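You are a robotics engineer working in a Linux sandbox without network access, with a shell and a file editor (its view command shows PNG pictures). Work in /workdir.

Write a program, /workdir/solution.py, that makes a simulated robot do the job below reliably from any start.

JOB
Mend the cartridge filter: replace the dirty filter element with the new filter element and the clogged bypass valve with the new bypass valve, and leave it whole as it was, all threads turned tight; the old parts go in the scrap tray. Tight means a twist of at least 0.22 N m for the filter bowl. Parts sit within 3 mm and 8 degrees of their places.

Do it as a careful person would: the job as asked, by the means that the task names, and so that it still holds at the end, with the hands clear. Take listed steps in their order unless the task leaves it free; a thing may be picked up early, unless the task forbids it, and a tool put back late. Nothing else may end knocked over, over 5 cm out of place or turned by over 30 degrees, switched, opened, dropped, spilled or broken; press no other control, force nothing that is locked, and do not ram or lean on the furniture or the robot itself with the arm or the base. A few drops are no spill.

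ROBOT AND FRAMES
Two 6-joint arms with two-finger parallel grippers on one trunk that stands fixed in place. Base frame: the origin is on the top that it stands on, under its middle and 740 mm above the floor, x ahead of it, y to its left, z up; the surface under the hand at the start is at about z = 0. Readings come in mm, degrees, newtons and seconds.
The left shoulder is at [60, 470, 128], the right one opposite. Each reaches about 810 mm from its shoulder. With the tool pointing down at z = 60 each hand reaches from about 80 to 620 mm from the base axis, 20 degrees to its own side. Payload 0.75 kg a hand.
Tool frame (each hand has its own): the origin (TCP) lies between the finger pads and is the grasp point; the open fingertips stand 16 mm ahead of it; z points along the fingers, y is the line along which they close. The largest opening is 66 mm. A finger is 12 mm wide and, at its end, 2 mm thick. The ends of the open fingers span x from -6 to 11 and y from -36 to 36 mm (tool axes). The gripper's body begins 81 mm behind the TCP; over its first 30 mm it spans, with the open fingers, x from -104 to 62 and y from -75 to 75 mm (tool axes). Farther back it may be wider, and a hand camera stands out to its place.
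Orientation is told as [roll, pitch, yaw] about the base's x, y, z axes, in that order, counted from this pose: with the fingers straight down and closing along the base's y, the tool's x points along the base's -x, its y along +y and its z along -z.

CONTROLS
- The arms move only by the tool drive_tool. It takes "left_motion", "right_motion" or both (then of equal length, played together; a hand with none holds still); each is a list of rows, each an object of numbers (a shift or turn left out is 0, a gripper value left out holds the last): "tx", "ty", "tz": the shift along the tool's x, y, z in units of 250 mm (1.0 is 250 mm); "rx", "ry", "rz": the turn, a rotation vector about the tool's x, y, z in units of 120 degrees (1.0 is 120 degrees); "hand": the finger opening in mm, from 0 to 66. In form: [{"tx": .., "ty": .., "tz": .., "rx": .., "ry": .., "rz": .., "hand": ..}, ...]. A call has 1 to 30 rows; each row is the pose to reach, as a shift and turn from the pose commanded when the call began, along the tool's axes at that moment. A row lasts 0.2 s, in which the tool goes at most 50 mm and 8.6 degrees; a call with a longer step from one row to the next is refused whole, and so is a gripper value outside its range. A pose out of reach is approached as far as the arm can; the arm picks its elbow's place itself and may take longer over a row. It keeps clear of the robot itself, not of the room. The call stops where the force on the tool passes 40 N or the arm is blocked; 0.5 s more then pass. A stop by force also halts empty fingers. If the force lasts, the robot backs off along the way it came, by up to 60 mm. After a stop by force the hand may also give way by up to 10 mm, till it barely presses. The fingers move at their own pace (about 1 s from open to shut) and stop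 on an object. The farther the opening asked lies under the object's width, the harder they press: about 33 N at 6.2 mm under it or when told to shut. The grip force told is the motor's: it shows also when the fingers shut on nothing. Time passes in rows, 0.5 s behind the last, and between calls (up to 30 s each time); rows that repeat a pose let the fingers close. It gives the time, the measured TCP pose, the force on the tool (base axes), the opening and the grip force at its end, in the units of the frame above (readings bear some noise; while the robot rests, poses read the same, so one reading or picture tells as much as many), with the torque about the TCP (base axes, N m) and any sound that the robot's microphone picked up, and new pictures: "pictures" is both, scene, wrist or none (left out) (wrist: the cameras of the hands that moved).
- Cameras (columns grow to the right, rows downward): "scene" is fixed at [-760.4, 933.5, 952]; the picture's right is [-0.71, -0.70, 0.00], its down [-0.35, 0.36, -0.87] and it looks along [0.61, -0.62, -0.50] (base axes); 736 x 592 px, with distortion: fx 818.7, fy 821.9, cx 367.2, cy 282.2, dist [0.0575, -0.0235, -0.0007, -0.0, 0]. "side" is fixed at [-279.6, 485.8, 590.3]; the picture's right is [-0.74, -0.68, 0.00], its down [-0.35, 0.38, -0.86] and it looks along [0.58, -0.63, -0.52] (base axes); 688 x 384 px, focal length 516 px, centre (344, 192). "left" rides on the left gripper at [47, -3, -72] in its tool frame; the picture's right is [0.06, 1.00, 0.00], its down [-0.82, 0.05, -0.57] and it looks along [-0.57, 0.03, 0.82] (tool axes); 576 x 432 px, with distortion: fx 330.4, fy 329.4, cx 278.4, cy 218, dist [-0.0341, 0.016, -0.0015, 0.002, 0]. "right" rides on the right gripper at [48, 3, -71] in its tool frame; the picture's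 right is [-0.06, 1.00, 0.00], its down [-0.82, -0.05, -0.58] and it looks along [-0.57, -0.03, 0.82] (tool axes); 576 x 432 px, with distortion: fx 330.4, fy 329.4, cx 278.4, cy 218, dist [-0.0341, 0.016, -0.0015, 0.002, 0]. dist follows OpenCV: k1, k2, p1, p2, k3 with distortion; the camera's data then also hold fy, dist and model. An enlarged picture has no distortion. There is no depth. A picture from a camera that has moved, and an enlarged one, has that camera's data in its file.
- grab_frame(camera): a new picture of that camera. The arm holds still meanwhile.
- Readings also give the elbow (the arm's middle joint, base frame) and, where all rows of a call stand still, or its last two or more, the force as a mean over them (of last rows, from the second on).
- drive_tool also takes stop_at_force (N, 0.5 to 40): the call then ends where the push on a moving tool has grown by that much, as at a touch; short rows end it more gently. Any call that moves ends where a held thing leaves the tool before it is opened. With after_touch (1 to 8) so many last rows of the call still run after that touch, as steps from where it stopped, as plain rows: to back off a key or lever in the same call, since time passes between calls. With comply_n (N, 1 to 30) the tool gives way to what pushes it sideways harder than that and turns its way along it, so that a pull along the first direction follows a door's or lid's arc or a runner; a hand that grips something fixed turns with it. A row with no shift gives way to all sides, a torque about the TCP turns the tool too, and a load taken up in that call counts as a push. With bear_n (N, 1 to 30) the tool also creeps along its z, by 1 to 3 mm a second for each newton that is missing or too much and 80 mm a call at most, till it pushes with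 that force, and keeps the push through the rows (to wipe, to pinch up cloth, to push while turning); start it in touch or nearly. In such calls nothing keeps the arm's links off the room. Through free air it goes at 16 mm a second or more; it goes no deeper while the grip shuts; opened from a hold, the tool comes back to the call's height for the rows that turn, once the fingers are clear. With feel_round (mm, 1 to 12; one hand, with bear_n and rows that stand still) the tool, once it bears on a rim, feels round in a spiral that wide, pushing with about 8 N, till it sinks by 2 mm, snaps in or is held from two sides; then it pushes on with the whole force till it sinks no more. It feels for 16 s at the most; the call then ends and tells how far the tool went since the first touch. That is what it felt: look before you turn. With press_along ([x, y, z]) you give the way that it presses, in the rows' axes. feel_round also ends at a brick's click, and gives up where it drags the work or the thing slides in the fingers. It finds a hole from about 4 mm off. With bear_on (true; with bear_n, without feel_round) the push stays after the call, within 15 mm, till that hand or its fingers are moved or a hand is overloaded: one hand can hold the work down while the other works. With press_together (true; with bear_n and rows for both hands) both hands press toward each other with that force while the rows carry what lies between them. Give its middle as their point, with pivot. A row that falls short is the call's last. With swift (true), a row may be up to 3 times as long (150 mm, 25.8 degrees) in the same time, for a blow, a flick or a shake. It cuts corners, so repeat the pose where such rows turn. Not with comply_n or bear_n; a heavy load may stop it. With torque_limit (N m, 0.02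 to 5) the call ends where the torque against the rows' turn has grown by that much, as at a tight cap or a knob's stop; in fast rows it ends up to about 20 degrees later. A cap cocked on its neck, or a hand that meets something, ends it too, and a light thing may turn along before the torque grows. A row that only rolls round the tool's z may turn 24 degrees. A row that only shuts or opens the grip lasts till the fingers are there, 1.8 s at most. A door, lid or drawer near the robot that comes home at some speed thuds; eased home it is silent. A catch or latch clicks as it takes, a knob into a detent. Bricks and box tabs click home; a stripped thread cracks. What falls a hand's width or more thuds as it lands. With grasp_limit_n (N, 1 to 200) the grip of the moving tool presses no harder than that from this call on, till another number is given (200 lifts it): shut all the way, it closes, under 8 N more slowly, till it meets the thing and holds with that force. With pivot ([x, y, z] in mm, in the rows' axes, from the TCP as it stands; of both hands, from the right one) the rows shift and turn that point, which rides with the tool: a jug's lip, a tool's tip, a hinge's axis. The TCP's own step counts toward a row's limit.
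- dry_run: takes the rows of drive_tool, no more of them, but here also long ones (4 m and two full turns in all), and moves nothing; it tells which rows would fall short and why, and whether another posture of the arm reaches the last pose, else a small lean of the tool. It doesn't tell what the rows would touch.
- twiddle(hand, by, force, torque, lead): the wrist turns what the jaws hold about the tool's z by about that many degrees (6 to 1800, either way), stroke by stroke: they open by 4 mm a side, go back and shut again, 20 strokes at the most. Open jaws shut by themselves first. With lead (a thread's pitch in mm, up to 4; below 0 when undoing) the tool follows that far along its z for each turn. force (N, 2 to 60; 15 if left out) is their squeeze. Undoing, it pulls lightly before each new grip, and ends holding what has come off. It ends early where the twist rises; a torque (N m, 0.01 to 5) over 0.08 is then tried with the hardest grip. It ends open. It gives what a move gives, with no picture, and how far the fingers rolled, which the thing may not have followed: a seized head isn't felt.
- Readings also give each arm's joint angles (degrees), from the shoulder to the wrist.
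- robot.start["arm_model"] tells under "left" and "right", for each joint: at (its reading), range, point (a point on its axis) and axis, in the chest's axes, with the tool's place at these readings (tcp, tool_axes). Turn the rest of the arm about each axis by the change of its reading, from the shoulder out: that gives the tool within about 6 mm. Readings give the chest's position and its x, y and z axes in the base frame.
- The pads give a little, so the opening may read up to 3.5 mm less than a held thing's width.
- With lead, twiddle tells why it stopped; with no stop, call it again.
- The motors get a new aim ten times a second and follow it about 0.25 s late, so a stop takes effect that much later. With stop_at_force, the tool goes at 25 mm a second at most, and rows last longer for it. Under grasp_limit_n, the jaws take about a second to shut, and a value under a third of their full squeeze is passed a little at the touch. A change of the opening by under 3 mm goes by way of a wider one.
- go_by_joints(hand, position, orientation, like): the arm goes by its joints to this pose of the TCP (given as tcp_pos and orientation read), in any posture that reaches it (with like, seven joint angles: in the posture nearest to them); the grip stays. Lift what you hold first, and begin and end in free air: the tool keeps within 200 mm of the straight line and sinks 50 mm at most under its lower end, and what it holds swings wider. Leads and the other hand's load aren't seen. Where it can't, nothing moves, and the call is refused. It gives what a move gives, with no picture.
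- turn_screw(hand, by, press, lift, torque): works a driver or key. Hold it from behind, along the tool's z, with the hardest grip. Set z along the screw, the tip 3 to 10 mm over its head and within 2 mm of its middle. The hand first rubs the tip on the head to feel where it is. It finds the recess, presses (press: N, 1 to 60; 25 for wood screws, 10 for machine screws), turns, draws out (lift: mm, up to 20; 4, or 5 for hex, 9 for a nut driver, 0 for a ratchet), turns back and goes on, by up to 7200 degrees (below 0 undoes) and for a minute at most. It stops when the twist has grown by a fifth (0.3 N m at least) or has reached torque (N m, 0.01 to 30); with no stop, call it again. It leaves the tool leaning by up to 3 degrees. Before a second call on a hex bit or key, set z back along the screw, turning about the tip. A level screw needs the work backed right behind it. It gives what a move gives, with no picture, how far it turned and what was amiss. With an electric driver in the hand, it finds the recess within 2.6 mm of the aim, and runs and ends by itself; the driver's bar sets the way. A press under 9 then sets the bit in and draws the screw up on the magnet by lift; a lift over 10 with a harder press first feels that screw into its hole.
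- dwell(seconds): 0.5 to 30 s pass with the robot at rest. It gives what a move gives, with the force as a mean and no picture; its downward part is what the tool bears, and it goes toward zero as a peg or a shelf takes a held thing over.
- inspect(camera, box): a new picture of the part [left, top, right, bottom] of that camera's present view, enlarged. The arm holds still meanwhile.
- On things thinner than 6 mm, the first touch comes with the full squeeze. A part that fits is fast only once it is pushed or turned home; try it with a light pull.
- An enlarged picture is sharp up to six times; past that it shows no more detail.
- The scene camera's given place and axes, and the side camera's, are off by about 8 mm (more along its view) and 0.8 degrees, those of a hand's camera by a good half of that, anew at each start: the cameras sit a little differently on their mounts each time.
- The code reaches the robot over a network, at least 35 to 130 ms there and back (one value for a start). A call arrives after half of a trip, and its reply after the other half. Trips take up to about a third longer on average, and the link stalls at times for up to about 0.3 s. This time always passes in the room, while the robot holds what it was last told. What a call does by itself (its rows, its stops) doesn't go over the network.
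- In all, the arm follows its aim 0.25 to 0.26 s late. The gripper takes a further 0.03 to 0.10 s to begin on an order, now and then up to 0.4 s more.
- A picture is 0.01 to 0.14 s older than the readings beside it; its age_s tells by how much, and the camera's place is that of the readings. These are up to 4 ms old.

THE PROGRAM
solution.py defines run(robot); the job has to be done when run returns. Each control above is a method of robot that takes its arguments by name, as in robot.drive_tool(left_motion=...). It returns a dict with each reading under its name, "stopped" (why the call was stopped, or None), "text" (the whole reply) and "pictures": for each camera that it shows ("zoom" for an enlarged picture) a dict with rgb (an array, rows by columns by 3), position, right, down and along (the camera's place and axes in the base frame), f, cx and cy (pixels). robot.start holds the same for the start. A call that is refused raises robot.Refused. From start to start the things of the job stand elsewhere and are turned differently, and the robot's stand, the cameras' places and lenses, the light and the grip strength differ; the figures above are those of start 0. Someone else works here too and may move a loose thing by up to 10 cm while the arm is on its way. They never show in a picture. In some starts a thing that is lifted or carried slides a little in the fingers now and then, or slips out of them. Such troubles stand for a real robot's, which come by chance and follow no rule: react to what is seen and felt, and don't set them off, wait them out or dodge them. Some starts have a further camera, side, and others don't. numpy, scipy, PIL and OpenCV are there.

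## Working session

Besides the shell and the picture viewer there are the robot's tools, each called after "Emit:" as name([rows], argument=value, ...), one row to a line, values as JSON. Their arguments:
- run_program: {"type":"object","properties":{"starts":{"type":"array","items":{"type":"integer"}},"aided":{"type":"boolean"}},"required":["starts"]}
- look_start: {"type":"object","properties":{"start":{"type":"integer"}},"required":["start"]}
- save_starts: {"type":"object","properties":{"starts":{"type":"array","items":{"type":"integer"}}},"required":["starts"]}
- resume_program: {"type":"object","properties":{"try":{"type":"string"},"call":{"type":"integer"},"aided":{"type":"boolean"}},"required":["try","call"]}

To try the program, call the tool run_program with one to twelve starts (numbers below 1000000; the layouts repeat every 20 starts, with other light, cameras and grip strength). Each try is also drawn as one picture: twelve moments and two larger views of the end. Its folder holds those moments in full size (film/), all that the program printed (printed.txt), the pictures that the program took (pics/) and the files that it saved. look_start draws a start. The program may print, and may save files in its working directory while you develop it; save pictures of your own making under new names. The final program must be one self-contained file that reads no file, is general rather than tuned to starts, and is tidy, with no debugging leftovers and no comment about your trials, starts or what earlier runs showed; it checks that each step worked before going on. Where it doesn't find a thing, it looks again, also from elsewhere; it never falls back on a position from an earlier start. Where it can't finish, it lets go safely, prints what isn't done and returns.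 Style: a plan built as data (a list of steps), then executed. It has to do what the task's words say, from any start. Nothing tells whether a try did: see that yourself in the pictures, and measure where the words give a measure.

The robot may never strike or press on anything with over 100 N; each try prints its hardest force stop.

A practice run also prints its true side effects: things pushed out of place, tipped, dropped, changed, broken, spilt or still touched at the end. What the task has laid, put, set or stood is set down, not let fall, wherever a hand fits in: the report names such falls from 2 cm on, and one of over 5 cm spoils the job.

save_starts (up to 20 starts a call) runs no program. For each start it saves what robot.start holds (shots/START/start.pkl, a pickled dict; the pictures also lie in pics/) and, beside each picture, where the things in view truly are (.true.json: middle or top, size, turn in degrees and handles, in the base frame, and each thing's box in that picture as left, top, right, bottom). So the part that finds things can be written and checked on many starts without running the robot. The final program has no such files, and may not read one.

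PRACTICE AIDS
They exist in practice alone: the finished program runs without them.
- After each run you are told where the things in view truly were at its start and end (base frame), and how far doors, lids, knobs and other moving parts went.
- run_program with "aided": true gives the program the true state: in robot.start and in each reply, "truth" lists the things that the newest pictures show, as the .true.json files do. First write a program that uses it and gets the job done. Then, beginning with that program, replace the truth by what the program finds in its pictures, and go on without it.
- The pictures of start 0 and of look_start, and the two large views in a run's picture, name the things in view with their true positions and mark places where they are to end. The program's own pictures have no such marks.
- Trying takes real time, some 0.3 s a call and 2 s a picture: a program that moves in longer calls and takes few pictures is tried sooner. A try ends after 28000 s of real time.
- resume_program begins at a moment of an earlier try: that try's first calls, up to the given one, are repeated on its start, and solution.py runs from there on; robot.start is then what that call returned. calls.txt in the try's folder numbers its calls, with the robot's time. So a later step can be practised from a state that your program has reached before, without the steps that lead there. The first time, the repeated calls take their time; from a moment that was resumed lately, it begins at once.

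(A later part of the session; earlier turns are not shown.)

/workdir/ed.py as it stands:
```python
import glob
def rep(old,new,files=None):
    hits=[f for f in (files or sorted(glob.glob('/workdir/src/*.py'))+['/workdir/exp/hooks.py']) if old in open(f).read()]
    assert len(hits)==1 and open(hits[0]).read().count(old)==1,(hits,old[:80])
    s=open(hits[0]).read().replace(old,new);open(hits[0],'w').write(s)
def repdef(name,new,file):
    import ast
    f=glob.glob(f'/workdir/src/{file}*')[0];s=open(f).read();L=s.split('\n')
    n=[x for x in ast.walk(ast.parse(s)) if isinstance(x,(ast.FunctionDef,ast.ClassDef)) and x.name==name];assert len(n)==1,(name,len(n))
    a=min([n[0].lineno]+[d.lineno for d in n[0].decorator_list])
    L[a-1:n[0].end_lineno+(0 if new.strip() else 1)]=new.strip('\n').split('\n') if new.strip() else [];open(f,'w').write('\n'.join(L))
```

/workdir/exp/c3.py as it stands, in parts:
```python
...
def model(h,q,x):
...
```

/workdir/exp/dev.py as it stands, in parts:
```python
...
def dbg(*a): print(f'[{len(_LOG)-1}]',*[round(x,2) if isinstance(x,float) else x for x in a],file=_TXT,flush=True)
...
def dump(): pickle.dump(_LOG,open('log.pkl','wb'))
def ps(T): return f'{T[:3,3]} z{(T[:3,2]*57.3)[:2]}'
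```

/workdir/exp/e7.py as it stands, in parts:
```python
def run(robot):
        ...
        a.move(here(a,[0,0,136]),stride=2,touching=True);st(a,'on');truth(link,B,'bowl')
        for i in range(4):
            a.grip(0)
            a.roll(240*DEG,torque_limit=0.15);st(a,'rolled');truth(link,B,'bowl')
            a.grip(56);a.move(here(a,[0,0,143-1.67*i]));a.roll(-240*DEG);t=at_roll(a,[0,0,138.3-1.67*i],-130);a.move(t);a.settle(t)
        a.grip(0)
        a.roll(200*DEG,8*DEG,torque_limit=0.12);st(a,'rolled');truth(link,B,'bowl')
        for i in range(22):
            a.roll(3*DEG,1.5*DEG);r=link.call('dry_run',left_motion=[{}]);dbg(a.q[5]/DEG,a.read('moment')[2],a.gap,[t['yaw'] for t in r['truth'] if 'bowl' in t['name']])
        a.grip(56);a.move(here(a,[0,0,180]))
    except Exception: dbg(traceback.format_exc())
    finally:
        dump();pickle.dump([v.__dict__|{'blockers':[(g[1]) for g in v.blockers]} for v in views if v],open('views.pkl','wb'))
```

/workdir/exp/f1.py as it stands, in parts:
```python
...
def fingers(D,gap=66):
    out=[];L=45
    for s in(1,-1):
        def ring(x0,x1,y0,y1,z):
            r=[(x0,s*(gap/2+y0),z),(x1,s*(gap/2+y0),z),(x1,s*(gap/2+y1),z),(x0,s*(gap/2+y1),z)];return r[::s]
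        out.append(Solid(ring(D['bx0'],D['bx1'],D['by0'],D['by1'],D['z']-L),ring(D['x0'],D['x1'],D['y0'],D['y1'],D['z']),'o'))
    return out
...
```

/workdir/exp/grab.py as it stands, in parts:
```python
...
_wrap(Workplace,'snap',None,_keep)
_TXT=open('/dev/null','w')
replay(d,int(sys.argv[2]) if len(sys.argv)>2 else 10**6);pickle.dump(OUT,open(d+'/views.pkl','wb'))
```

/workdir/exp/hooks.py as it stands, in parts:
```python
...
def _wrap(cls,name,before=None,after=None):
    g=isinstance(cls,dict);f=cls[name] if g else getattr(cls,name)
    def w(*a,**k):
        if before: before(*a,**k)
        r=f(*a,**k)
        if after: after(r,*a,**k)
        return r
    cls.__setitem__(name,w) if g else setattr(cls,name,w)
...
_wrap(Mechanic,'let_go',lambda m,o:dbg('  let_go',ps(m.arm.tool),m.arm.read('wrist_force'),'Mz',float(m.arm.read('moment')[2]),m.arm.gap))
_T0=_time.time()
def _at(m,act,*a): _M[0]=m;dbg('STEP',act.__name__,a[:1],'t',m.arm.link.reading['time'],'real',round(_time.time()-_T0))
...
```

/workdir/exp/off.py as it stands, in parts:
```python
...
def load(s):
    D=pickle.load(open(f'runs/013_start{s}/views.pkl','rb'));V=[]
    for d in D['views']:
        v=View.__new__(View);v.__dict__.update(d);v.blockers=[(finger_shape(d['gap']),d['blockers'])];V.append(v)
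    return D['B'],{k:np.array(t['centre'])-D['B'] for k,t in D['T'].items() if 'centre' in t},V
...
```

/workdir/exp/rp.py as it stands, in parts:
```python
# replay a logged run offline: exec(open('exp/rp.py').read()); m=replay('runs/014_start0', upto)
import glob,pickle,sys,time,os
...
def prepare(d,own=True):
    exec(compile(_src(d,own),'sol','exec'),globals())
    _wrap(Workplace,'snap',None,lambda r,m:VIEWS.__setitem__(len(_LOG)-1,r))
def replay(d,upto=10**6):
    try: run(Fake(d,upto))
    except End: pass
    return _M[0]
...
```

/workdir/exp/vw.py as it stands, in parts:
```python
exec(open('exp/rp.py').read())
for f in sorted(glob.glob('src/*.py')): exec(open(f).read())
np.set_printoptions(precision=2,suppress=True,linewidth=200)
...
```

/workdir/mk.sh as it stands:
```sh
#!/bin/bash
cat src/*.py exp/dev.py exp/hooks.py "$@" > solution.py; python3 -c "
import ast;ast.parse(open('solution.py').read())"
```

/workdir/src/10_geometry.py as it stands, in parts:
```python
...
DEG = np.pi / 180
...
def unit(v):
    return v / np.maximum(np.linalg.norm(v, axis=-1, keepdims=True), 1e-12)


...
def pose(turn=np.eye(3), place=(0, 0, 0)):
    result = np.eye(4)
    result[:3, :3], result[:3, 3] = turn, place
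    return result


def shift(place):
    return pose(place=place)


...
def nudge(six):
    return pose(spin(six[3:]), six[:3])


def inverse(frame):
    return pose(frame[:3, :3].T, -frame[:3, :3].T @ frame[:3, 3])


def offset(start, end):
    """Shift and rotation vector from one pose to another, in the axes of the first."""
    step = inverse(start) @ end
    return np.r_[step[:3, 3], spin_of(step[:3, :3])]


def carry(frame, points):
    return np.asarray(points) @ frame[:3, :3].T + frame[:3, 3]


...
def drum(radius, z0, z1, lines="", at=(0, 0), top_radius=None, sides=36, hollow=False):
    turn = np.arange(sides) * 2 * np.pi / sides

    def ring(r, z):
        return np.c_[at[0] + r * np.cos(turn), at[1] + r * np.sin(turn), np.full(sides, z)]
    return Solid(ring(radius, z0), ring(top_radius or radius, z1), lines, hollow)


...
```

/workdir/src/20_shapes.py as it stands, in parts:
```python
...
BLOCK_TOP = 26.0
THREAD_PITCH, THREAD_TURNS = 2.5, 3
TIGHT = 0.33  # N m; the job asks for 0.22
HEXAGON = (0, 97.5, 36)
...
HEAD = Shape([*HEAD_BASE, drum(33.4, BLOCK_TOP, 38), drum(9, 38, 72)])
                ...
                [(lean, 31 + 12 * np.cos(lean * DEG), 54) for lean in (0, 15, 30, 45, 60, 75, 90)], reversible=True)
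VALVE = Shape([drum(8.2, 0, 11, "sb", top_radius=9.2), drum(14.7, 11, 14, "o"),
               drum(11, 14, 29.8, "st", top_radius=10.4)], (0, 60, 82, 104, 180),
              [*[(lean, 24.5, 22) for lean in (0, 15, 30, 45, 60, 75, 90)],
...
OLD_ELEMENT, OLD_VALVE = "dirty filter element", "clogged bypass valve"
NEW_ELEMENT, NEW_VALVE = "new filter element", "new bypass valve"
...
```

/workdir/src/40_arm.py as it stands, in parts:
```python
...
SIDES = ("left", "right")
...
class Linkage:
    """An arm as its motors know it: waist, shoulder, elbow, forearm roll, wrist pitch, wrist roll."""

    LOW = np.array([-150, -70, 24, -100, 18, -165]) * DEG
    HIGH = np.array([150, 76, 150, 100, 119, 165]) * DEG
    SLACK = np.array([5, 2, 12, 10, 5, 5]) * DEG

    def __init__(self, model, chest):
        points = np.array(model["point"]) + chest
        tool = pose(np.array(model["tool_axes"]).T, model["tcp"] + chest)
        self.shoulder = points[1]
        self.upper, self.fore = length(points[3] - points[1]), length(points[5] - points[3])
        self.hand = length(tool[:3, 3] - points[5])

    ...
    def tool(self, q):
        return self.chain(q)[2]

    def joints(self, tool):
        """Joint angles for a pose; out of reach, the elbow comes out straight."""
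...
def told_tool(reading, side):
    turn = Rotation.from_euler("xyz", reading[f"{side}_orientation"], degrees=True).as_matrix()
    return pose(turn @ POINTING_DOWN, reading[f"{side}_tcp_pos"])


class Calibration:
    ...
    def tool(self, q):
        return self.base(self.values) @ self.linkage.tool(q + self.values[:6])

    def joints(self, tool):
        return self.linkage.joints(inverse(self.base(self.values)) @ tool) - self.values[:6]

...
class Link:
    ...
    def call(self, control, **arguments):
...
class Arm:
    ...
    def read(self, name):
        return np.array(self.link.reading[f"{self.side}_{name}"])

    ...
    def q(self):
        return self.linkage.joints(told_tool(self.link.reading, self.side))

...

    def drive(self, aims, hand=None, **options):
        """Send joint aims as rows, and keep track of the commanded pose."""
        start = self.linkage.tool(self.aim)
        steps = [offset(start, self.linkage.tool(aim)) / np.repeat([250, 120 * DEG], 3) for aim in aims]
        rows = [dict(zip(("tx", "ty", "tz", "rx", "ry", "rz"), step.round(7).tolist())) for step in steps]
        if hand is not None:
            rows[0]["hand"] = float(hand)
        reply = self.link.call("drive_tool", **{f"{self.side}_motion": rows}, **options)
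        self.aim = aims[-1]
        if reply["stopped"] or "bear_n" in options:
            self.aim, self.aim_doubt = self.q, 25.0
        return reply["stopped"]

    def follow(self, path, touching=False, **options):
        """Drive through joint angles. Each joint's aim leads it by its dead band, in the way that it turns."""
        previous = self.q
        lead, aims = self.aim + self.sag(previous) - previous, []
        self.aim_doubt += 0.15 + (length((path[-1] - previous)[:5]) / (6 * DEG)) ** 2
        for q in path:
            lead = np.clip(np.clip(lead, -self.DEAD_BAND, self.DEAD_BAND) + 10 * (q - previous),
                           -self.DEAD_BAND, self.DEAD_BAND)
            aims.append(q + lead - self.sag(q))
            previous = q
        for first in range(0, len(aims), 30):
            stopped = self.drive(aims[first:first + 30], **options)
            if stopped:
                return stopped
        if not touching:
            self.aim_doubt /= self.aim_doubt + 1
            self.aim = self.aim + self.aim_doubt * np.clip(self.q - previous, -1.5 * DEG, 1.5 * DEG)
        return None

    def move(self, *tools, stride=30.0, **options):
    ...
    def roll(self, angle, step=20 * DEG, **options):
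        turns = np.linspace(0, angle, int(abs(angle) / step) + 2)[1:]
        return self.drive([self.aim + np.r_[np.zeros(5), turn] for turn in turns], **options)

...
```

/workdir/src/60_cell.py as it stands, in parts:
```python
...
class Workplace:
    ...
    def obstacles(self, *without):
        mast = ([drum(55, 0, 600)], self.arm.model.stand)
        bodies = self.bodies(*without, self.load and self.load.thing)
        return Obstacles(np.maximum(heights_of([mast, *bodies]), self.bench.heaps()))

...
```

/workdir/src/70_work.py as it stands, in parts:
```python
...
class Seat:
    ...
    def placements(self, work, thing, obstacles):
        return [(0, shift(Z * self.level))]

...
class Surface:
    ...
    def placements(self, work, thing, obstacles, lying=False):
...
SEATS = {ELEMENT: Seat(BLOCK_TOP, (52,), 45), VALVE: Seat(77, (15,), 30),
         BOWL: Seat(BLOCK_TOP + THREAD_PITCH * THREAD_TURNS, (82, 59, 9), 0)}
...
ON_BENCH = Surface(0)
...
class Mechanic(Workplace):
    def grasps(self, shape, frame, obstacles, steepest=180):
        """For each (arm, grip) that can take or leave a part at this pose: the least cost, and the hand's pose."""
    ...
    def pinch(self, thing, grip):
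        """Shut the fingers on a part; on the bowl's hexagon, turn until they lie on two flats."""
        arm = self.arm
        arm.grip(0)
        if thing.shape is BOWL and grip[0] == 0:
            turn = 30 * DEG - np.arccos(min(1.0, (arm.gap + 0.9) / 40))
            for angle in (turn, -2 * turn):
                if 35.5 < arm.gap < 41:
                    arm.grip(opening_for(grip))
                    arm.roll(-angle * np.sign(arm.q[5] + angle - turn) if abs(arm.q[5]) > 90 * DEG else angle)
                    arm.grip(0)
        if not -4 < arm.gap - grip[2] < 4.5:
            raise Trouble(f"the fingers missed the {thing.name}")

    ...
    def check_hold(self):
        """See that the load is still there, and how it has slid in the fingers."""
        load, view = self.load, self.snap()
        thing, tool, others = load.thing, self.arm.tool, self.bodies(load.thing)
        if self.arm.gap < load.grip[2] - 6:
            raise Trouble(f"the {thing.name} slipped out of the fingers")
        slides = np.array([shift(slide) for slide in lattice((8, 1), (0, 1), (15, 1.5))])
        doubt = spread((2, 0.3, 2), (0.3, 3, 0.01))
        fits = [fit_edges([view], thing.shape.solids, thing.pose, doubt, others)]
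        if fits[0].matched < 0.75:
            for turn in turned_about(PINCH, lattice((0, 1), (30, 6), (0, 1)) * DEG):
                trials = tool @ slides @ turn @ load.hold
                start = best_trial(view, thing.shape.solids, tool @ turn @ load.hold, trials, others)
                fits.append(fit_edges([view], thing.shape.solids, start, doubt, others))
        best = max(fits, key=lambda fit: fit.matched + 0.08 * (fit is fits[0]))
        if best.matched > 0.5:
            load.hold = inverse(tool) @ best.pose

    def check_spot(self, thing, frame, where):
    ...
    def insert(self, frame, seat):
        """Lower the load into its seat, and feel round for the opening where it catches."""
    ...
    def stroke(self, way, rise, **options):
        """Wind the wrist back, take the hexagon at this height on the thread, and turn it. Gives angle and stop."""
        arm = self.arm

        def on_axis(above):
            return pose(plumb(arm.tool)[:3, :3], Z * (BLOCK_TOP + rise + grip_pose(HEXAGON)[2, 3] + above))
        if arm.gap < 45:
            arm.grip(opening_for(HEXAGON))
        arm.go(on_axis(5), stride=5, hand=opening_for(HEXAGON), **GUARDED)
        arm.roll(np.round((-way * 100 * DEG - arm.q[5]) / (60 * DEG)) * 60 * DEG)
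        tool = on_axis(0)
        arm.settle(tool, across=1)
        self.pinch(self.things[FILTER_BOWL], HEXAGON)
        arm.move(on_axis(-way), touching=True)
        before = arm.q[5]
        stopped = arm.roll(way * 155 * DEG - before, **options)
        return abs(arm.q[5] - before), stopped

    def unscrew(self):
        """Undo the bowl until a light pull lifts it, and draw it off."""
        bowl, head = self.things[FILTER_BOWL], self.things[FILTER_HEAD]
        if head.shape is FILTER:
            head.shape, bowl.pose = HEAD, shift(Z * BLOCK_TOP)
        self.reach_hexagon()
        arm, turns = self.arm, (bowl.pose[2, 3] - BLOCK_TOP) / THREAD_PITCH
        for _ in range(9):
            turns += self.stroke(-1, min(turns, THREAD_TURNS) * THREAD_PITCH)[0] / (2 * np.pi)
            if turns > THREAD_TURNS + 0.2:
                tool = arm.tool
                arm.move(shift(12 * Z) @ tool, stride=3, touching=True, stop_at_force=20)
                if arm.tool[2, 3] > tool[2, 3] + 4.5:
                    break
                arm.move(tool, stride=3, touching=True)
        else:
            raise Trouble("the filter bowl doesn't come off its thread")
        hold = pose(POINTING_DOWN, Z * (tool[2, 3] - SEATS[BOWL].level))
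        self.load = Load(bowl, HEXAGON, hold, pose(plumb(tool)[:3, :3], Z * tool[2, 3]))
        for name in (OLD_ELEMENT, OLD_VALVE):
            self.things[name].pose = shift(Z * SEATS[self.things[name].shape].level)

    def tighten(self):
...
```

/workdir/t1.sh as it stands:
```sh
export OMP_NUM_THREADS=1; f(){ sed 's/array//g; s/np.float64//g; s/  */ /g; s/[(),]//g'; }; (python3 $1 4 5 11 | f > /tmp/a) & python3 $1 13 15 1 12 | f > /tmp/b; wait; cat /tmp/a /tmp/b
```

```bash
cd /workdir && cat > /tmp/e.py <<'EOF'
import sys;sys.path.insert(0,'/workdir')
from ed import *
rep('drum(14.7, 11, 14, "o")','drum(15, 11, 14, "o")');rep('top_radius=10.4','top_radius=10.8')
rep("LOW = np.array([-150, -70, 24, -100, 18, -165])","LOW = np.array([-150, -70, 24, -100, 18, -140])")
rep("HIGH = np.array([150, 76, 150, 100, 119, 165])","HIGH = np.array([150, 76, 150, 100, 119, 140])")
rep("SLACK = np.array([5, 2, 12, 10, 5, 5])","SLACK = np.array([5, 2, 12, 10, 5, 35])")
repdef('drive','''
    def drive(self, aims, hand=None, **options):
        """Send joint aims as rows, and keep track of the commanded pose. Gives the reason of a stop, or None."""
        start = self.linkage.tool(self.aim)
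        steps = [offset(start, self.linkage.tool(aim)) / np.repeat([250, 120 * DEG], 3) for aim in aims[:30]]
        rows = [dict(zip(("tx", "ty", "tz", "rx", "ry", "rz"), step.round(7).tolist())) for step in steps]
        if hand is not None:
            rows[0]["hand"] = float(hand)
        stopped = self.link.call("drive_tool", **{f"{self.side}_motion": rows}, **options)["stopped"]
        if stopped or "bear_n" in options:
            self.aim, self.aim_doubt = self.q, 25.0
            return stopped
        self.aim = aims[len(rows) - 1]
        return self.drive(aims[30:], **options) if aims[30:] else None
''','40')
rep('''        for first in range(0, len(aims), 30):
            stopped = self.drive(aims[first:first + 30], **options)
            if stopped:
                return stopped
        if not touching:
''','''        stopped = self.drive(aims, **options)
        if not stopped and not touching:
''')
rep('''1.5 * DEG, 1.5 * DEG)
        return None
''','''1.5 * DEG, 1.5 * DEG)
        return stopped
''')
rep("arm.roll(-angle * np.sign(arm.q[5] + angle - turn) if abs(arm.q[5]) > 90 * DEG else angle)","arm.roll(angle)")
rep('''            load.hold = inverse(tool) @ best.pose
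''','''            sight = unit(thing.middle - view.eye)
            depth = (carry(best.pose, thing.shape.middle) - thing.middle) @ sight
            load.hold = inverse(tool) @ shift(-sight * np.clip(depth, -1.5, 1.5)) @ best.pose
''')
rep('"""See that the load is still there, and how it has slid in the fingers."""','"""See that the load is still there, and how it has slid in the fingers. One picture tells depth poorly."""')
rep("-way * 100 * DEG","-way * 120 * DEG")
rep("TIGHT = 0.33 ","TIGHT = 0.38 ")
rep('''            head.shape, bowl.pose = HEAD, shift(Z * BLOCK_TOP)
''','''            head.shape, bowl.pose = HEAD, shift(Z * BLOCK_TOP)
            for name in (OLD_ELEMENT, OLD_VALVE):
                self.things[name].pose = shift(Z * SEATS[self.things[name].shape].level)
''')
rep('''Z * tool[2, 3]))
        for name in (OLD_ELEMENT, OLD_VALVE):
            self.things[name].pose = shift(Z * SEATS[self.things[name].shape].level)
''','''Z * tool[2, 3]))
''')
rep("_T0=_time.time()","""_wrap(Mechanic,'stroke',None,lambda r,m,*a,**k:dbg('  stroke',round(r[0]/DEG),bool(r[1]),float(m.arm.read('moment')[2]),m.arm.read('wrist_force'),ps(m.arm.tool)))
_T0=_time.time()""")
EOF
python3 /tmp/e.py && ./mk.sh; cat > sm.py <<'EOF'
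# short summary of the last n runs: only the unusual lines
import sys,glob,os,re
n=int(sys.argv[1]) if len(sys.argv)>1 else 1
def nums(s): return [float(x) for x in re.findall(r'-?\d+\.?\d*',s)]
for d in sorted(glob.glob('runs/*_start*'),key=lambda d:(d.split('_')[0],os.path.getmtime(d)))[-n:]:
    if not os.path.exists(d+'/dbg.txt'): continue
    print('==',d);L=open(d+'/dbg.txt').read().split('\n');out=[];step=''
    for l in L:
        l=re.sub(r' +',' ',l).replace('[ ','[').replace('. ',' ').replace('.]',']').replace(' filter','').replace(' bypass','').replace("'",'');w=l.split(' ')+['','']
        e=[nums(x) for x in re.findall(r'ERR \[(.*?)\]',l)];big=any(max(map(abs,x))>2.4 for x in e);show=True
        if w[1]=='STEP': step=w[2];show=step=='stand_clear'
        elif w[1]=='search': show=step not in('find_filter','survey') or (nums(l)+[0])[1]<0.75
        elif w[1]=='examine': show=big or 'False' in l or nums(l.split('best')[1])[0]<0.68 or 'tilt 0' not in l
        elif w[1]=='leg': show=('Surface 0' in l and 'bowl' not in l) or abs(nums(l)[1])>15
        elif w[1]=='pinch': x=nums(l.split('seen')[1]);show=('None' in l or x[0]<0.6 or max(map(abs,x[1:]))>15)
        elif w[1]=='hold': show=big or max(map(abs,nums(l)[1:7]))>3
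        elif w[1]=='let_go': show=step=='tighten' or max(map(abs,nums(l)[6:9]))>20
        elif w[1]=='stroke': show=max(map(abs,nums(l)[3:6]))>15
        elif w[1]=='>>': show=not(step=='tighten' and 'torque' in l)
        if show and l: out.append(l[:int(os.environ.get('W',170))])
    m=int(os.environ.get('M',25));print('\n'.join(out if len(out)<=m else out[:m-3]+['...']+out[-3:]))
EOF
```

```text
(no output)
```

Emit:
run_program(starts=[1,10,4,11], aided=true)

```text
start 1: the program ran to its end; ended at 275 s after 119 calls; force stops 0; side effects: filter bowl is still touched; picture: runs/017_start1/film.png
truly, at the start (base frame, mm): new filter element middle [373.0, 94.0, 31.0], turned -133.0 degrees; new bypass valve middle [162.0, 92.0, 15.0], turned 138.0 degrees; filter bowl middle [265.0, 138.0, 78.0], turned -90.0 degrees; scrap tray top [275.0, 282.0, 4.0], turned -90.0 degrees; tall wing nut middle [204.0, 415.0, 62.0], turned -90.0 degrees; cover screw middle [270.0, -560.0, 24.0], turned -90.0 degrees; knurled relief cap middle [390.0, -457.0, 19.0], turned -90.0 degrees; pushrod middle [276.0, 410.0, 39.0], turned -90.0 degrees; cover screw middle [270.0, -598.0, 24.0], turned -90.0 degrees; pushrod middle [276.0, 450.0, 39.0], turned -90.0 degrees; dowel pin middle [210.0, -598.0, 25.0], turned -90.0 degrees; scrap tray middle [275.0, 282.0, 15.0], turned -90.0 degrees; cover screw middle [270.0, -636.0, 24.0], turned -90.0 degrees; green cross screwdriver middle [385.0, -613.0, 15.0], turned -90.0 degrees; pump cover middle [390.0, -348.0, 6.0], turned -90.0 degrees; pushrod middle [276.0, 490.0, 39.0], turned -90.0 degrees
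truly, at the end (base frame, mm): new filter element middle [373.0, 94.0, 31.0], turned -133.0 degrees; new bypass valve middle [162.0, 92.0, 15.0], turned 138.0 degrees; filter bowl middle [263.0, 138.0, 95.0], turned -83.0 degrees; scrap tray top [275.0, 282.0, 4.0], turned -90.0 degrees; scrap tray middle [275.0, 282.0, 15.0], turned -90.0 degrees; cover screw middle [270.0, -560.0, 24.0], turned -90.0 degrees; pushrod middle [276.0, 410.0, 39.0], turned -90.0 degrees; tall wing nut middle [204.0, 415.0, 62.0], turned -90.0 degrees; knurled relief cap middle [390.0, -457.0, 19.0], turned -90.0 degrees; cover screw middle [270.0, -598.0, 24.0], turned -90.0 degrees; cartridge filter leaflet middle [564.0, 223.0, 133.0], turned -91.0 degrees; dowel pin middle [210.0, -598.0, 25.0], turned -90.0 degrees; pump cover middle [390.0, -348.0, 6.0], turned -90.0 degrees; cover screw middle [270.0, -636.0, 24.0], turned -90.0 degrees; pushrod middle [276.0, 450.0, 39.0], turned -90.0 degrees; long-shafted drive gear middle [272.0, -171.0, 39.0], turned -90.0 degrees
Stopped: the left arm can't lift the filter bowl. Not done: stand the filter bowl on the bench; put the clogged bypass valve in the scrap tray; put the dirty filter element in the scrap tray; fit the new filter element; fit the new bypass valve; put the filter bowl back; screw the filter bowl tight.
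The hands are not clear: there is no clear way for the left hand.

start 10: the program ran to its end; ended at 281 s after 114 calls; force stops 0; side effects: filter bowl is still touched; picture: runs/017_start10/film.png
truly, at the start (base frame, mm): new filter element middle [269.0, -216.0, 31.0], turned -11.0 degrees; new bypass valve middle [174.0, -108.0, 15.0], turned -49.0 degrees; filter bowl middle [315.0, -12.0, 78.0], turned -90.0 degrees; scrap tray top [325.0, 132.0, 4.0], turned -90.0 degrees; scrap tray middle [325.0, 132.0, 15.0], turned -90.0 degrees; tall wing nut middle [254.0, 265.0, 62.0], turned -90.0 degrees; long-shafted drive gear middle [322.0, -321.0, 39.0], turned -90.0 degrees; pushrod middle [326.0, 260.0, 39.0], turned -90.0 degrees; bronze bush middle [258.0, -321.0, 15.0], turned -90.0 degrees; pushrod middle [326.0, 300.0, 39.0], turned -90.0 degrees; black idler gear middle [322.0, -393.0, 31.0], turned -90.0 degrees; bronze bush middle [258.0, -393.0, 15.0], turned -90.0 degrees; oil filler cap middle [254.0, 321.0, 30.0], turned -90.0 degrees; gear housing middle [440.0, -352.0, 9.0], turned -90.0 degrees; cartridge filter leaflet middle [589.0, -76.0, 133.0], turned -88.0 degrees; pushrod middle [326.0, 340.0, 39.0], turned -90.0 degrees
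truly, at the end (base frame, mm): new filter element middle [269.0, -216.0, 31.0], turned -11.0 degrees; new bypass valve middle [174.0, -108.0, 15.0], turned -49.0 degrees; filter bowl middle [314.0, -13.0, 97.0], turned 34.0 degrees; scrap tray top [325.0, 132.0, 4.0], turned -90.0 degrees; scrap tray middle [325.0, 132.0, 15.0], turned -90.0 degrees; tall wing nut middle [254.0, 375.0, 62.0], turned -90.0 degrees; tall wing nut middle [254.0, 265.0, 62.0], turned -90.0 degrees; cartridge filter leaflet middle [589.0, -76.0, 133.0], turned -88.0 degrees; oil filler cap middle [254.0, 321.0, 30.0], turned -90.0 degrees; pushrod middle [326.0, 260.0, 39.0], turned -90.0 degrees; blue breather middle [403.0, 544.0, 16.0], turned -90.0 degrees; clear rocker cover middle [450.0, 367.0, 43.0], turned -90.0 degrees; long-shafted drive gear middle [322.0, -321.0, 39.0], turned -90.0 degrees; bronze bush middle [258.0, -321.0, 15.0], turned -90.0 degrees; pushrod guide middle [455.0, 544.0, 5.0], turned -90.0 degrees; pushrod guide middle [499.0, 544.0, 5.0], turned -90.0 degrees
Stopped: the right arm can't lift the filter bowl. Not done: stand the filter bowl on the bench; put the clogged bypass valve in the scrap tray; put the dirty filter element in the scrap tray; fit the new filter element; fit the new bypass valve; put the filter bowl back; screw the filter bowl tight.
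The hands are not clear: there is no clear way for the right hand.

start 4: the program ran to its end; ended at 232 s after 84 calls; force stops 0; side effects: none; picture: runs/017_start4/film.png
truly, at the start (base frame, mm): new filter element middle [390.0, -39.0, 26.0], turned 110.0 degrees; new bypass valve middle [356.0, -138.0, 15.0], turned -166.0 degrees; filter bowl middle [265.0, 38.0, 78.0], turned -90.0 degrees; scrap tray top [275.0, 183.0, 4.0], turned -90.0 degrees; scrap tray middle [275.0, 183.0, 15.0], turned -90.0 degrees; long-shafted drive gear middle [272.0, -271.0, 39.0], turned -90.0 degrees; tall wing nut middle [204.0, 316.0, 62.0], turned -90.0 degrees; pushrod middle [276.0, 311.0, 39.0], turned -90.0 degrees; cartridge filter leaflet middle [537.0, 4.0, 133.0], turned -99.0 degrees; bronze bush middle [208.0, -271.0, 15.0], turned -90.0 degrees; gear housing middle [390.0, -302.0, 9.0], turned -90.0 degrees; pushrod middle [276.0, 351.0, 39.0], turned -90.0 degrees; black idler gear middle [272.0, -343.0, 31.0], turned -90.0 degrees; pushrod middle [276.0, 391.0, 39.0], turned -90.0 degrees; bronze bush middle [208.0, -343.0, 15.0], turned -90.0 degrees; oil filler cap middle [204.0, 371.0, 30.0], turned -90.0 degrees
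truly, at the end (base frame, mm): new filter element middle [390.0, -39.0, 26.0], turned 110.0 degrees; new bypass valve middle [356.0, -138.0, 15.0], turned -166.0 degrees; filter bowl middle [265.0, 38.0, 78.0], turned -90.0 degrees; scrap tray top [275.0, 183.0, 4.0], turned -90.0 degrees; tall wing nut middle [204.0, 426.0, 62.0], turned -90.0 degrees; pushrod middle [276.0, 431.0, 39.0], turned -90.0 degrees; pushrod middle [276.0, 391.0, 39.0], turned -90.0 degrees; tall wing nut middle [204.0, 316.0, 62.0], turned -90.0 degrees; pushrod middle [276.0, 351.0, 39.0], turned -90.0 degrees; oil filler cap middle [204.0, 371.0, 30.0], turned -90.0 degrees; black idler gear middle [272.0, -343.0, 31.0], turned -90.0 degrees; pushrod middle [276.0, 311.0, 39.0], turned -90.0 degrees; clear rocker cover middle [400.0, 418.0, 43.0], turned -90.0 degrees; bronze bush middle [208.0, -343.0, 15.0], turned -90.0 degrees; long-shafted drive gear middle [272.0, -271.0, 39.0], turned -90.0 degrees; pump cover middle [390.0, -447.0, 6.0], turned -90.0 degrees
Stopped: no hand can take the new filter element from where it is to where it has to go. Not done: put the new filter element within reach; unscrew the filter bowl; stand the filter bowl on the bench; put the clogged bypass valve in the scrap tray; put the dirty filter element in the scrap tray; fit the new filter element; fit the new bypass valve; put the filter bowl back; screw the filter bowl tight.

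start 11: the program ran to its end; ended at 238 s after 78 calls; force stops 0; side effects: none; picture: runs/017_start11/film.png
truly, at the start (base frame, mm): new filter element middle [402.0, -122.0, 34.0], turned -98.0 degrees; new bypass valve middle [306.0, -125.0, 15.0], turned 138.0 degrees; filter bowl middle [315.0, -62.0, 78.0], turned -90.0 degrees; scrap tray top [325.0, 82.0, 4.0], turned -90.0 degrees; tall wing nut middle [254.0, 215.0, 62.0], turned -90.0 degrees; scrap tray middle [325.0, 82.0, 15.0], turned -90.0 degrees; pushrod middle [326.0, 210.0, 39.0], turned -90.0 degrees; pushrod middle [326.0, 250.0, 39.0], turned -90.0 degrees; long-shafted drive gear middle [322.0, -371.0, 39.0], turned -90.0 degrees; oil filler cap middle [254.0, 271.0, 30.0], turned -90.0 degrees; bronze bush middle [258.0, -371.0, 15.0], turned -90.0 degrees; pushrod middle [326.0, 290.0, 39.0], turned -90.0 degrees; tall wing nut middle [254.0, 325.0, 62.0], turned -90.0 degrees; pushrod middle [326.0, 330.0, 39.0], turned -90.0 degrees; black idler gear middle [322.0, -443.0, 31.0], turned -90.0 degrees; cartridge filter leaflet middle [604.0, -44.0, 133.0], turned -94.0 degrees
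truly, at the end (base frame, mm): new filter element middle [402.0, -122.0, 34.0], turned -98.0 degrees; new bypass valve middle [306.0, -125.0, 15.0], turned 138.0 degrees; filter bowl middle [315.0, -62.0, 78.0], turned -90.0 degrees; scrap tray top [325.0, 82.0, 4.0], turned -90.0 degrees; tall wing nut middle [254.0, 325.0, 62.0], turned -90.0 degrees; black idler gear middle [322.0, -443.0, 31.0], turned -90.0 degrees; long-shafted drive gear middle [322.0, -371.0, 39.0], turned -90.0 degrees; bronze bush middle [258.0, -443.0, 15.0], turned -90.0 degrees; bronze bush middle [258.0, -371.0, 15.0], turned -90.0 degrees; pushrod middle [326.0, 330.0, 39.0], turned -90.0 degrees; blue breather middle [403.0, 494.0, 16.0], turned -90.0 degrees; pushrod middle [326.0, 290.0, 39.0], turned -90.0 degrees; oil filler cap middle [254.0, 271.0, 30.0], turned -90.0 degrees; gear housing middle [440.0, -402.0, 9.0], turned -90.0 degrees; tall wing nut middle [254.0, 215.0, 62.0], turned -90.0 degrees; pushrod middle [326.0, 250.0, 39.0], turned -90.0 degrees
Stopped: no hand can take the new bypass valve from where it is to where it has to go. Not done: put the new bypass valve within reach; put the new filter element within reach; unscrew the filter bowl; stand the filter bowl on the bench; put the clogged bypass valve in the scrap tray; put the dirty filter element in the scrap tray; fit the new filter element; fit the new bypass valve; put the filter bowl back; screw the filter bowl tight.
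```

```bash
cd /workdir && python3 sm.py 4
```

```text
== runs/017_start4
[61] examine new element right True [0.86] best 0.86 [124.6 -77.2 27 ] tilt 90 ERR [-0.4 -0.2 1 ] truetilt 90
[61] TROUBLE no hand can take the new element from where it is to where it has to go [run, attempt, make_ready, bring, next_leg]
[65] examine new element right True [0.92] best 0.92 [124.9 -77.1 26.9] tilt 89 ERR [-0.1 -0.1 0.9] truetilt 90
[65] TROUBLE no hand can take the new element from where it is to where it has to go [run, attempt, make_ready, bring, next_leg]
[69] examine new element right True [0.92] best 0.92 [125 -77.3 26.7] tilt 90 ERR [-0 -0.3 0.7] truetilt 90
[69] TROUBLE no hand can take the new element from where it is to where it has to go [run, attempt, make_ready, bring, next_leg]
[73] examine new element right True [0.91] best 0.91 [125 -77.2 26.6] tilt 89 ERR [-0 -0.2 0.6] truetilt 90
[73] TROUBLE no hand can take the new element from where it is to where it has to go [run, attempt, make_ready, bring, next_leg]
[77] examine new element right True [0.91] best 0.91 [125 -77.2 26.7] tilt 90 ERR [-0 -0.2 0.7] truetilt 90
[77] TROUBLE no hand can take the new element from where it is to where it has to go [run, attempt, make_ready, bring, next_leg]
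[82] examine new element right True [0.87] best 0.87 [124.6 -77.3 26.9] tilt 90 ERR [-0.4 -0.3 0.9] truetilt 90
[82] TROUBLE no hand can take the new element from where it is to where it has to go [run, attempt, make_ready, bring, next_leg]
[82] STEP stand_clear () t 222.2 real 187
== runs/017_start10
[114] TROUBLE the right arm cant lift the bowl [<module>, run, run, attempt, bring, draw_out]
[114] TROUBLE the right arm cant lift the bowl [<module>, run, run, attempt, bring, draw_out]
[114] TROUBLE the right arm cant lift the bowl [<module>, run, run, attempt, bring, draw_out]
[114] TROUBLE the right arm cant lift the bowl [<module>, run, run, attempt, bring, draw_out]
[114] TROUBLE the right arm cant lift the bowl [<module>, run, run, attempt, bring, draw_out]
[114] TROUBLE the right arm cant lift the bowl [<module>, run, run, attempt, bring, draw_out]
[114] STEP stand_clear () t 281.1 real 205
[114] TROUBLE there is no clear way for the right hand [run, attempt, stand_clear, set_down, hover, travel]
[114] TROUBLE there is no clear way for the right hand [run, attempt, stand_clear, set_down, hover, travel]
[114] TROUBLE there is no clear way for the right hand [run, attempt, stand_clear, set_down, hover, travel]
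[114] TROUBLE there is no clear way for the right hand [run, attempt, stand_clear, set_down, hover, travel]
[114] TROUBLE there is no clear way for the right hand [run, attempt, stand_clear, set_down, hover, travel]
[114] TROUBLE there is no clear way for the right hand [run, attempt, stand_clear, set_down, hover, travel]
== runs/017_start1
[58] leg new valve left -30 [-104.2 -42.6 32.8] z[19.2 -21.3] -> [-1.8 3.1 109.8] z[14.3 -24.8] Seat 77
[60] TROUBLE the left hand fell short [bring, locate, examine, look_at, travel, go]
[119] TROUBLE the left arm cant lift the bowl [<module>, run, run, attempt, bring, draw_out]
[119] TROUBLE the left arm cant lift the bowl [<module>, run, run, attempt, bring, draw_out]
[119] TROUBLE the left arm cant lift the bowl [<module>, run, run, attempt, bring, draw_out]
[119] TROUBLE the left arm cant lift the bowl [<module>, run, run, attempt, bring, draw_out]
[119] TROUBLE the left arm cant lift the bowl [<module>, run, run, attempt, bring, draw_out]
[119] TROUBLE the left arm cant lift the bowl [<module>, run, run, attempt, bring, draw_out]
[119] STEP stand_clear () t 275.0 real 206
[119] TROUBLE there is no clear way for the left hand [run, attempt, stand_clear, set_down, hover, travel]
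[119] TROUBLE there is no clear way for the left hand [run, attempt, stand_clear, set_down, hover, travel]
[119] TROUBLE there is no clear way for the left hand [run, attempt, stand_clear, set_down, hover, travel]
[119] TROUBLE there is no clear way for the left hand [run, attempt, stand_clear, set_down, hover, travel]
[119] TROUBLE there is no clear way for the left hand [run, attempt, stand_clear, set_down, hover, travel]
[119] TROUBLE there is no clear way for the left hand [run, attempt, stand_clear, set_down, hover, travel]
== runs/017_start11
[53] search new valve [0.65 [-9 -63 17] 80, 0.58 [118 -680 11] 62]
[57] examine new valve right True [0.85] best 0.85 [-9.6 -63.6 15.4] tilt 80 ERR [-0.6 -0.6 0.4] truetilt 81
[57] TROUBLE no hand can take the new valve from where it is to where it has to go [run, attempt, make_ready, bring, next_leg]
[61] examine new valve right True [0.89] best 0.89 [-9.3 -63.4 15.6] tilt 80 ERR [-0.3 -0.4 0.6] truetilt 81
[61] TROUBLE no hand can take the new valve from where it is to where it has to go [run, attempt, make_ready, bring, next_leg]
[65] examine new valve right True [0.85] best 0.85 [-9.4 -63.5 15.5] tilt 80 ERR [-0.4 -0.5 0.5] truetilt 81
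[65] TROUBLE no hand can take the new valve from where it is to where it has to go [run, attempt, make_ready, bring, next_leg]
[69] examine new valve right True [0.85] best 0.85 [-9.4 -63.6 15.8] tilt 80 ERR [-0.4 -0.6 0.8] truetilt 81
[69] TROUBLE no hand can take the new valve from where it is to where it has to go [run, attempt, make_ready, bring, next_leg]
[73] examine new valve right True [0.85] best 0.85 [-9.4 -63.5 15.4] tilt 80 ERR [-0.4 -0.5 0.4] truetilt 81
[73] TROUBLE no hand can take the new valve from where it is to where it has to go [run, attempt, make_ready, bring, next_leg]
[77] examine new valve right True [0.85] best 0.85 [-9.3 -63.7 15.8] tilt 80 ERR [-0.3 -0.7 0.8] truetilt 81
[77] TROUBLE no hand can take the new valve from where it is to where it has to go [run, attempt, make_ready, bring, next_leg]
[77] STEP stand_clear () t 225.7 real 221
```

```bash
cd /workdir && cat > exp/state.py <<'EOF'
exec(open('exp/rp.py').read())
d=sys.argv[1];prepare(d);_TXT=open('/dev/null','w')
m=replay(d,int(sys.argv[2]))
pickle.dump(dict(start=m.arm.link.robot.start,reading=m.arm.link.reading,poses={n:t.pose for n,t in m.things.items()},votes=m.bench.votes.astype(np.int16),side=m.arm.side,
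  cal=[(a.model.values,a.model.stand) for a in m.arms]),open(f'st/{d.split("start")[1]}.pkl','wb'))
EOF
mkdir -p st; export OMP_NUM_THREADS=1; (python3 exp/state.py runs/017_start4 61; python3 exp/state.py runs/017_start1 58 ) & (python3 exp/state.py runs/017_start11 57; python3 exp/state.py runs/017_start10 58); wait; ls st
python3 exp/lg.py runs/017_start1 left 58 62 | cut -c1-250; cat exp/lg.py; rm -f v/*; python3 - <<'EOF'
import cv2,numpy as np
T=[cv2.imread(f'/workdir/runs/017_start{s}/map.png')[90:400,130:590] for s in (4,11,1,10)]
cv2.imwrite('/workdir/v/m.png',np.vstack([np.hstack(T[:2]),np.hstack(T[2:])]))
EOF
```

```text
1.pkl
10.pkl
11.pkl
4.pkl
59 drive 5 [ -2.6  12.9 -38.    0.    0.1   0.2]  t 164.0 [177.6, 127.6, 161.8] [67.4, -8.0, 0.0, 113.7, 7.7, 58.4, -111.5] [0.1, 0.1, -3.7] 66.0
60 drive 12 [231.7  47.3  16.   17.7  -7.    4.6] 66.0 t 167.0 [413.0, 89.6, 167.8] [44.8, 39.5, 0.0, 42.0, 6.3, 102.7, -135.5] [2.1, -2.9, 1.9] 66.0
61 drive 5 [-0.2  0.7 24.9  2.1 -1.9  0.4] 66.0 t 168.7 [410.5, 87.5, 142.3] [45.3, 41.3, 0.0, 43.7, 5.9, 101.6, -135.9] [1.4, -1.4, 2.0] 66.0
import pickle,sys,numpy as np
np.set_printoptions(precision=1,suppress=True,linewidth=220)
L=pickle.load(open(sys.argv[1]+'/log.pkl','rb'));s=sys.argv[2]
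for i in range(int(sys.argv[3]),min(len(L),int(sys.argv[4]))):
    n,k,r=L[i]
    if n in('dry_run','inspect','grab_frame'): continue
    m=k.get(s+'_motion',[{}]);l=m[-1]
    print(i,n[:5],len(m),np.array([l.get(a,0)*250 for a in('tx','ty','tz')]+[l.get(a,0)*120 for a in('rx','ry','rz')]),m[0].get('hand',''),'t',r['time'],r[s+'_tcp_pos'],r[s+'_joint angles'],r[s+'_wrist_force'],r[s+'_finger_gap'])
```

View /workdir/v/m.png

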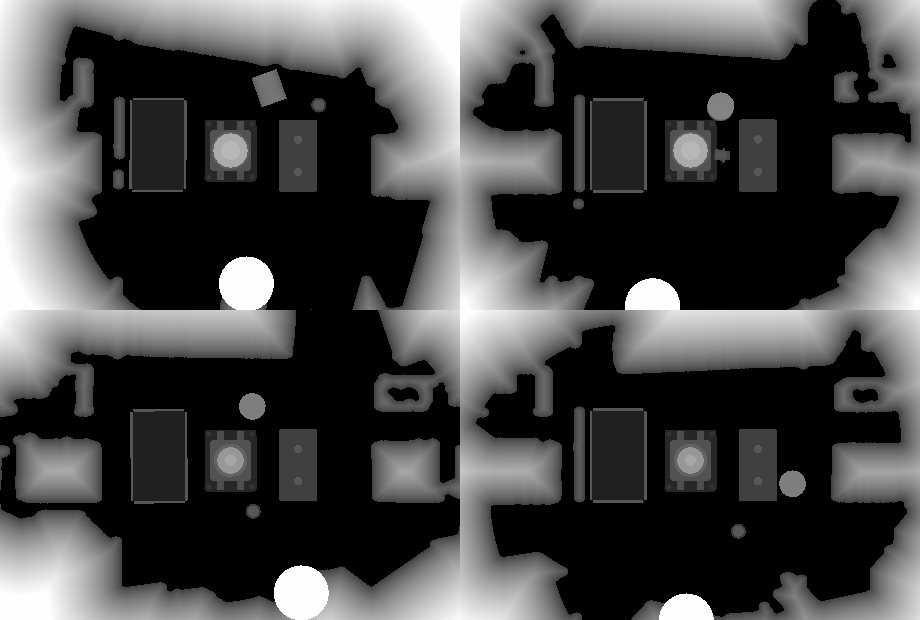

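```bash
cd /workdir && cat > exp/ks.py <<'EOF'
# kinematic stand-in: ideal robot and ideal vision on a saved state
import glob,pickle,sys,time
exec(compile(''.join(open(f).read() for f in sorted(glob.glob('src/*.py'))),'sol','exec'))
np.set_printoptions(precision=0,suppress=True,linewidth=200)
def ps(T): return f'{T[:3,3]} z{T[:3,2]*57.3} x{T[:3,0]*57.3}'
class Ideal:
    class Refused(Exception): pass
    def __init__(s,st): s.start=st
def build(n):
    D=pickle.load(open(f'st/{n}.pkl','rb'));m=Mechanic(Ideal(D['start']));m.arm.link.reading.update(D['reading'])
    for k,p in D['poses'].items(): m.things[k].pose=p
    m.bench.votes=D['votes'].astype(int);m.arm=m.arms[SIDES.index(D['side'])]
    for a,(v,s) in zip(m.arms,D['cal']): a.model.values,a.model.stand=v,s;a.aim=a.q
    return m
EOF
cat > /tmp/a.py <<'EOF'
exec(open('exp/ks.py').read())
L=pickle.load(open('runs/017_start1/log.pkl','rb'));print(L[60][2]['text'][:330]);m=build(1);a=m.arms[0]
r=L[60][1]['left_motion'][-1];T=told_tool(L[59][2],'left')@nudge(np.array([r[k] for k in('tx','ty','tz','rx','ry','rz')])*np.repeat([250,120*DEG],3));print(a.linkage.joints(T)/DEG,T[:3,3])
for n,name in ((4,NEW_ELEMENT),(11,NEW_VALVE),(11,NEW_ELEMENT)):
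    m=build(n);th=m.things[name];ob=m.obstacles(th);print(n,name,ps(th.pose))
    for (a,g),(c,t) in m.grasps(th.shape,th.pose,ob).items(): print('  ',a.side,g[0],round(c,1),ps(t),a.model.joints(t)/DEG)
    for c,f in ON_BENCH.placements(m,th,ob)[:12 if n==4 else 3]: print('   spot',round(c,1),f[:3,3],{(a.side[0],g[0]):round(c,1) for (a,g),(c,t) in m.grasps(th.shape,f,ob).items() if abs(g[0])>30})
EOF
python3 /tmp/a.py | sed 's/np.float64//g' | cut -c1-200
```

```text
time: 167.0
left_tcp_pos: [413.0, 89.6, 167.8]
left_orientation: [1.5, -7.4, 178.5]
left_wrist_force: [2.1, -2.9, 1.9]
left_moment: [0.03, 0.18, -0.02]
left_finger_gap: 66.0
left_grip_force: 0.0
left_joint angles: [44.8, 39.5, 0.0, 42.0, 6.3, 102.7, -135.5]
left_elbow: [227.9, 303.0, 322.0]
right_tcp_pos: [272.4, -446.2, 296.2]

[-45.  50.  34.  -5. 101. 136.] [412.  94. 155.]
4 new filter element [ 95. -88.  27.] z[54. 19.  0.] x[  0.   0. -57.]
   spot 1.5 [-142.   20.    0.] {('l', -45): (7.9)}
   spot 1.6 [-138.  -50.    0.] {('r', -45): (3.3), ('r', 45): (12.0)}
   spot 1.7 [124.  28.   0.] {('l', -45): (7.9)}
   spot 1.8 [-166.   86.    0.] {('l', -45): (3.3)}
   spot 1.9 [-162. -116.    0.] {('r', -45): (3.3), ('r', 45): (3.2)}
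   spot 2.0 [-168.  156.    0.] {('r', -45): (4.1), ('l', -45): (7.9)}
   spot 2.2 [-166. -186.    0.] {('r', -45): (3.2), ('l', -45): (3.3), ('r', 45): (12.0)}
   spot 2.2 [-234.  104.    0.] {('l', -45): (3.3)}
   spot 2.4 [-234. -166.    0.] {('r', -45): (3.0), ('r', 45): (3.8)}
   spot 2.5 [116. -42.   0.] {('l', -45): (12.1)}
   spot 2.6 [-168. -256.    0.] {('l', -60): (14.0), ('r', -45): (12.1), ('l', -45): (3.8), ('r', 45): (11.9), ('l', 45): (12.7)}
   spot 2.6 [152.  98.   0.] {}
11 new bypass valve [-10. -78.  13.] z[ 3. 56. 10.] x[  0.  10. -56.]
   right -120 51.6 [-10. -80.  21.] z[  2.  37. -44.] x[ -2. -44. -37.] [  41.   24.  118.   74.   29. -110.]
   right -105 10.4 [-10. -78.  22.] z[  1.  24. -52.] x[ -3. -52. -24.] [ 46.  24. 109.  32.  31. -66.]
   right 105 6.2 [-10. -80.  21.] z[  1.  24. -52.] x[ 3. 52. 24.] [ 46.  24. 109.  32.  31. 114.]
   right 120 36.6 [-11. -81.  20.] z[  2.  37. -44.] x[ 2. 44. 37.] [ 40.  24. 118.  74.  29.  69.]
   spot 1.5 [-136.    8.    0.] {('r', -45): (4.0), ('r', 45): (12.0)}
   spot 1.6 [-146.  -62.    0.] {('r', -45): (3.3), ('r', 45): (11.9)}
   spot 1.7 [-154.   76.    0.] {}
11 new filter element [ 85. -60.   4.] z[ 4. -1. 57.] x[57.  0. -4.]
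   right -45 3.8 [ 87. -66.  51.] z[  8.  40. -40.] x[-14. -38. -40.] [ 33.  30. 103.  70.  32. -95.]
   right -30 2.2 [ 89. -64.  54.] z[-11.  29. -48.] x[ 10. -48. -30.] [ 33.  38.  81.  37.  59. -89.]
   right -15 1.4 [ 90. -61.  56.] z[-18.   5. -54.] x[ 52. -15. -19.] [  39.   50.   55.   15.   86. -127.]
   right 0 5.7 [ 89. -61.  56.] z[ -4.   1. -57.] x[-40.  41.   4.] [44. 44. 65.  4. 73. 90.]
   right 15 1.5 [ 89. -64.  55.] z[ -8.  16. -55.] x[-12.  53.  17.] [ 38.  40.  74.  19.  64. 107.]
   right 30 3.5 [ 87. -66.  53.] z[  4.  29. -49.] x[16. 47. 29.] [ 37.  31.  93.  34.  39. 121.]
   right 45 3.9 [ 86. -67.  49.] z[  8.  40. -40.] x[14. 38. 40.] [ 33.  30. 103.  70.  32.  84.]
   spot 1.8 [-158.   50.    0.] {('l', -45): (7.8)}
   spot 1.9 [-170.  120.    0.] {('l', -45): (3.7)}
   spot 1.9 [128.  26.   0.] {('r', -45): (12.1), ('l', -45): (8.0)}
```

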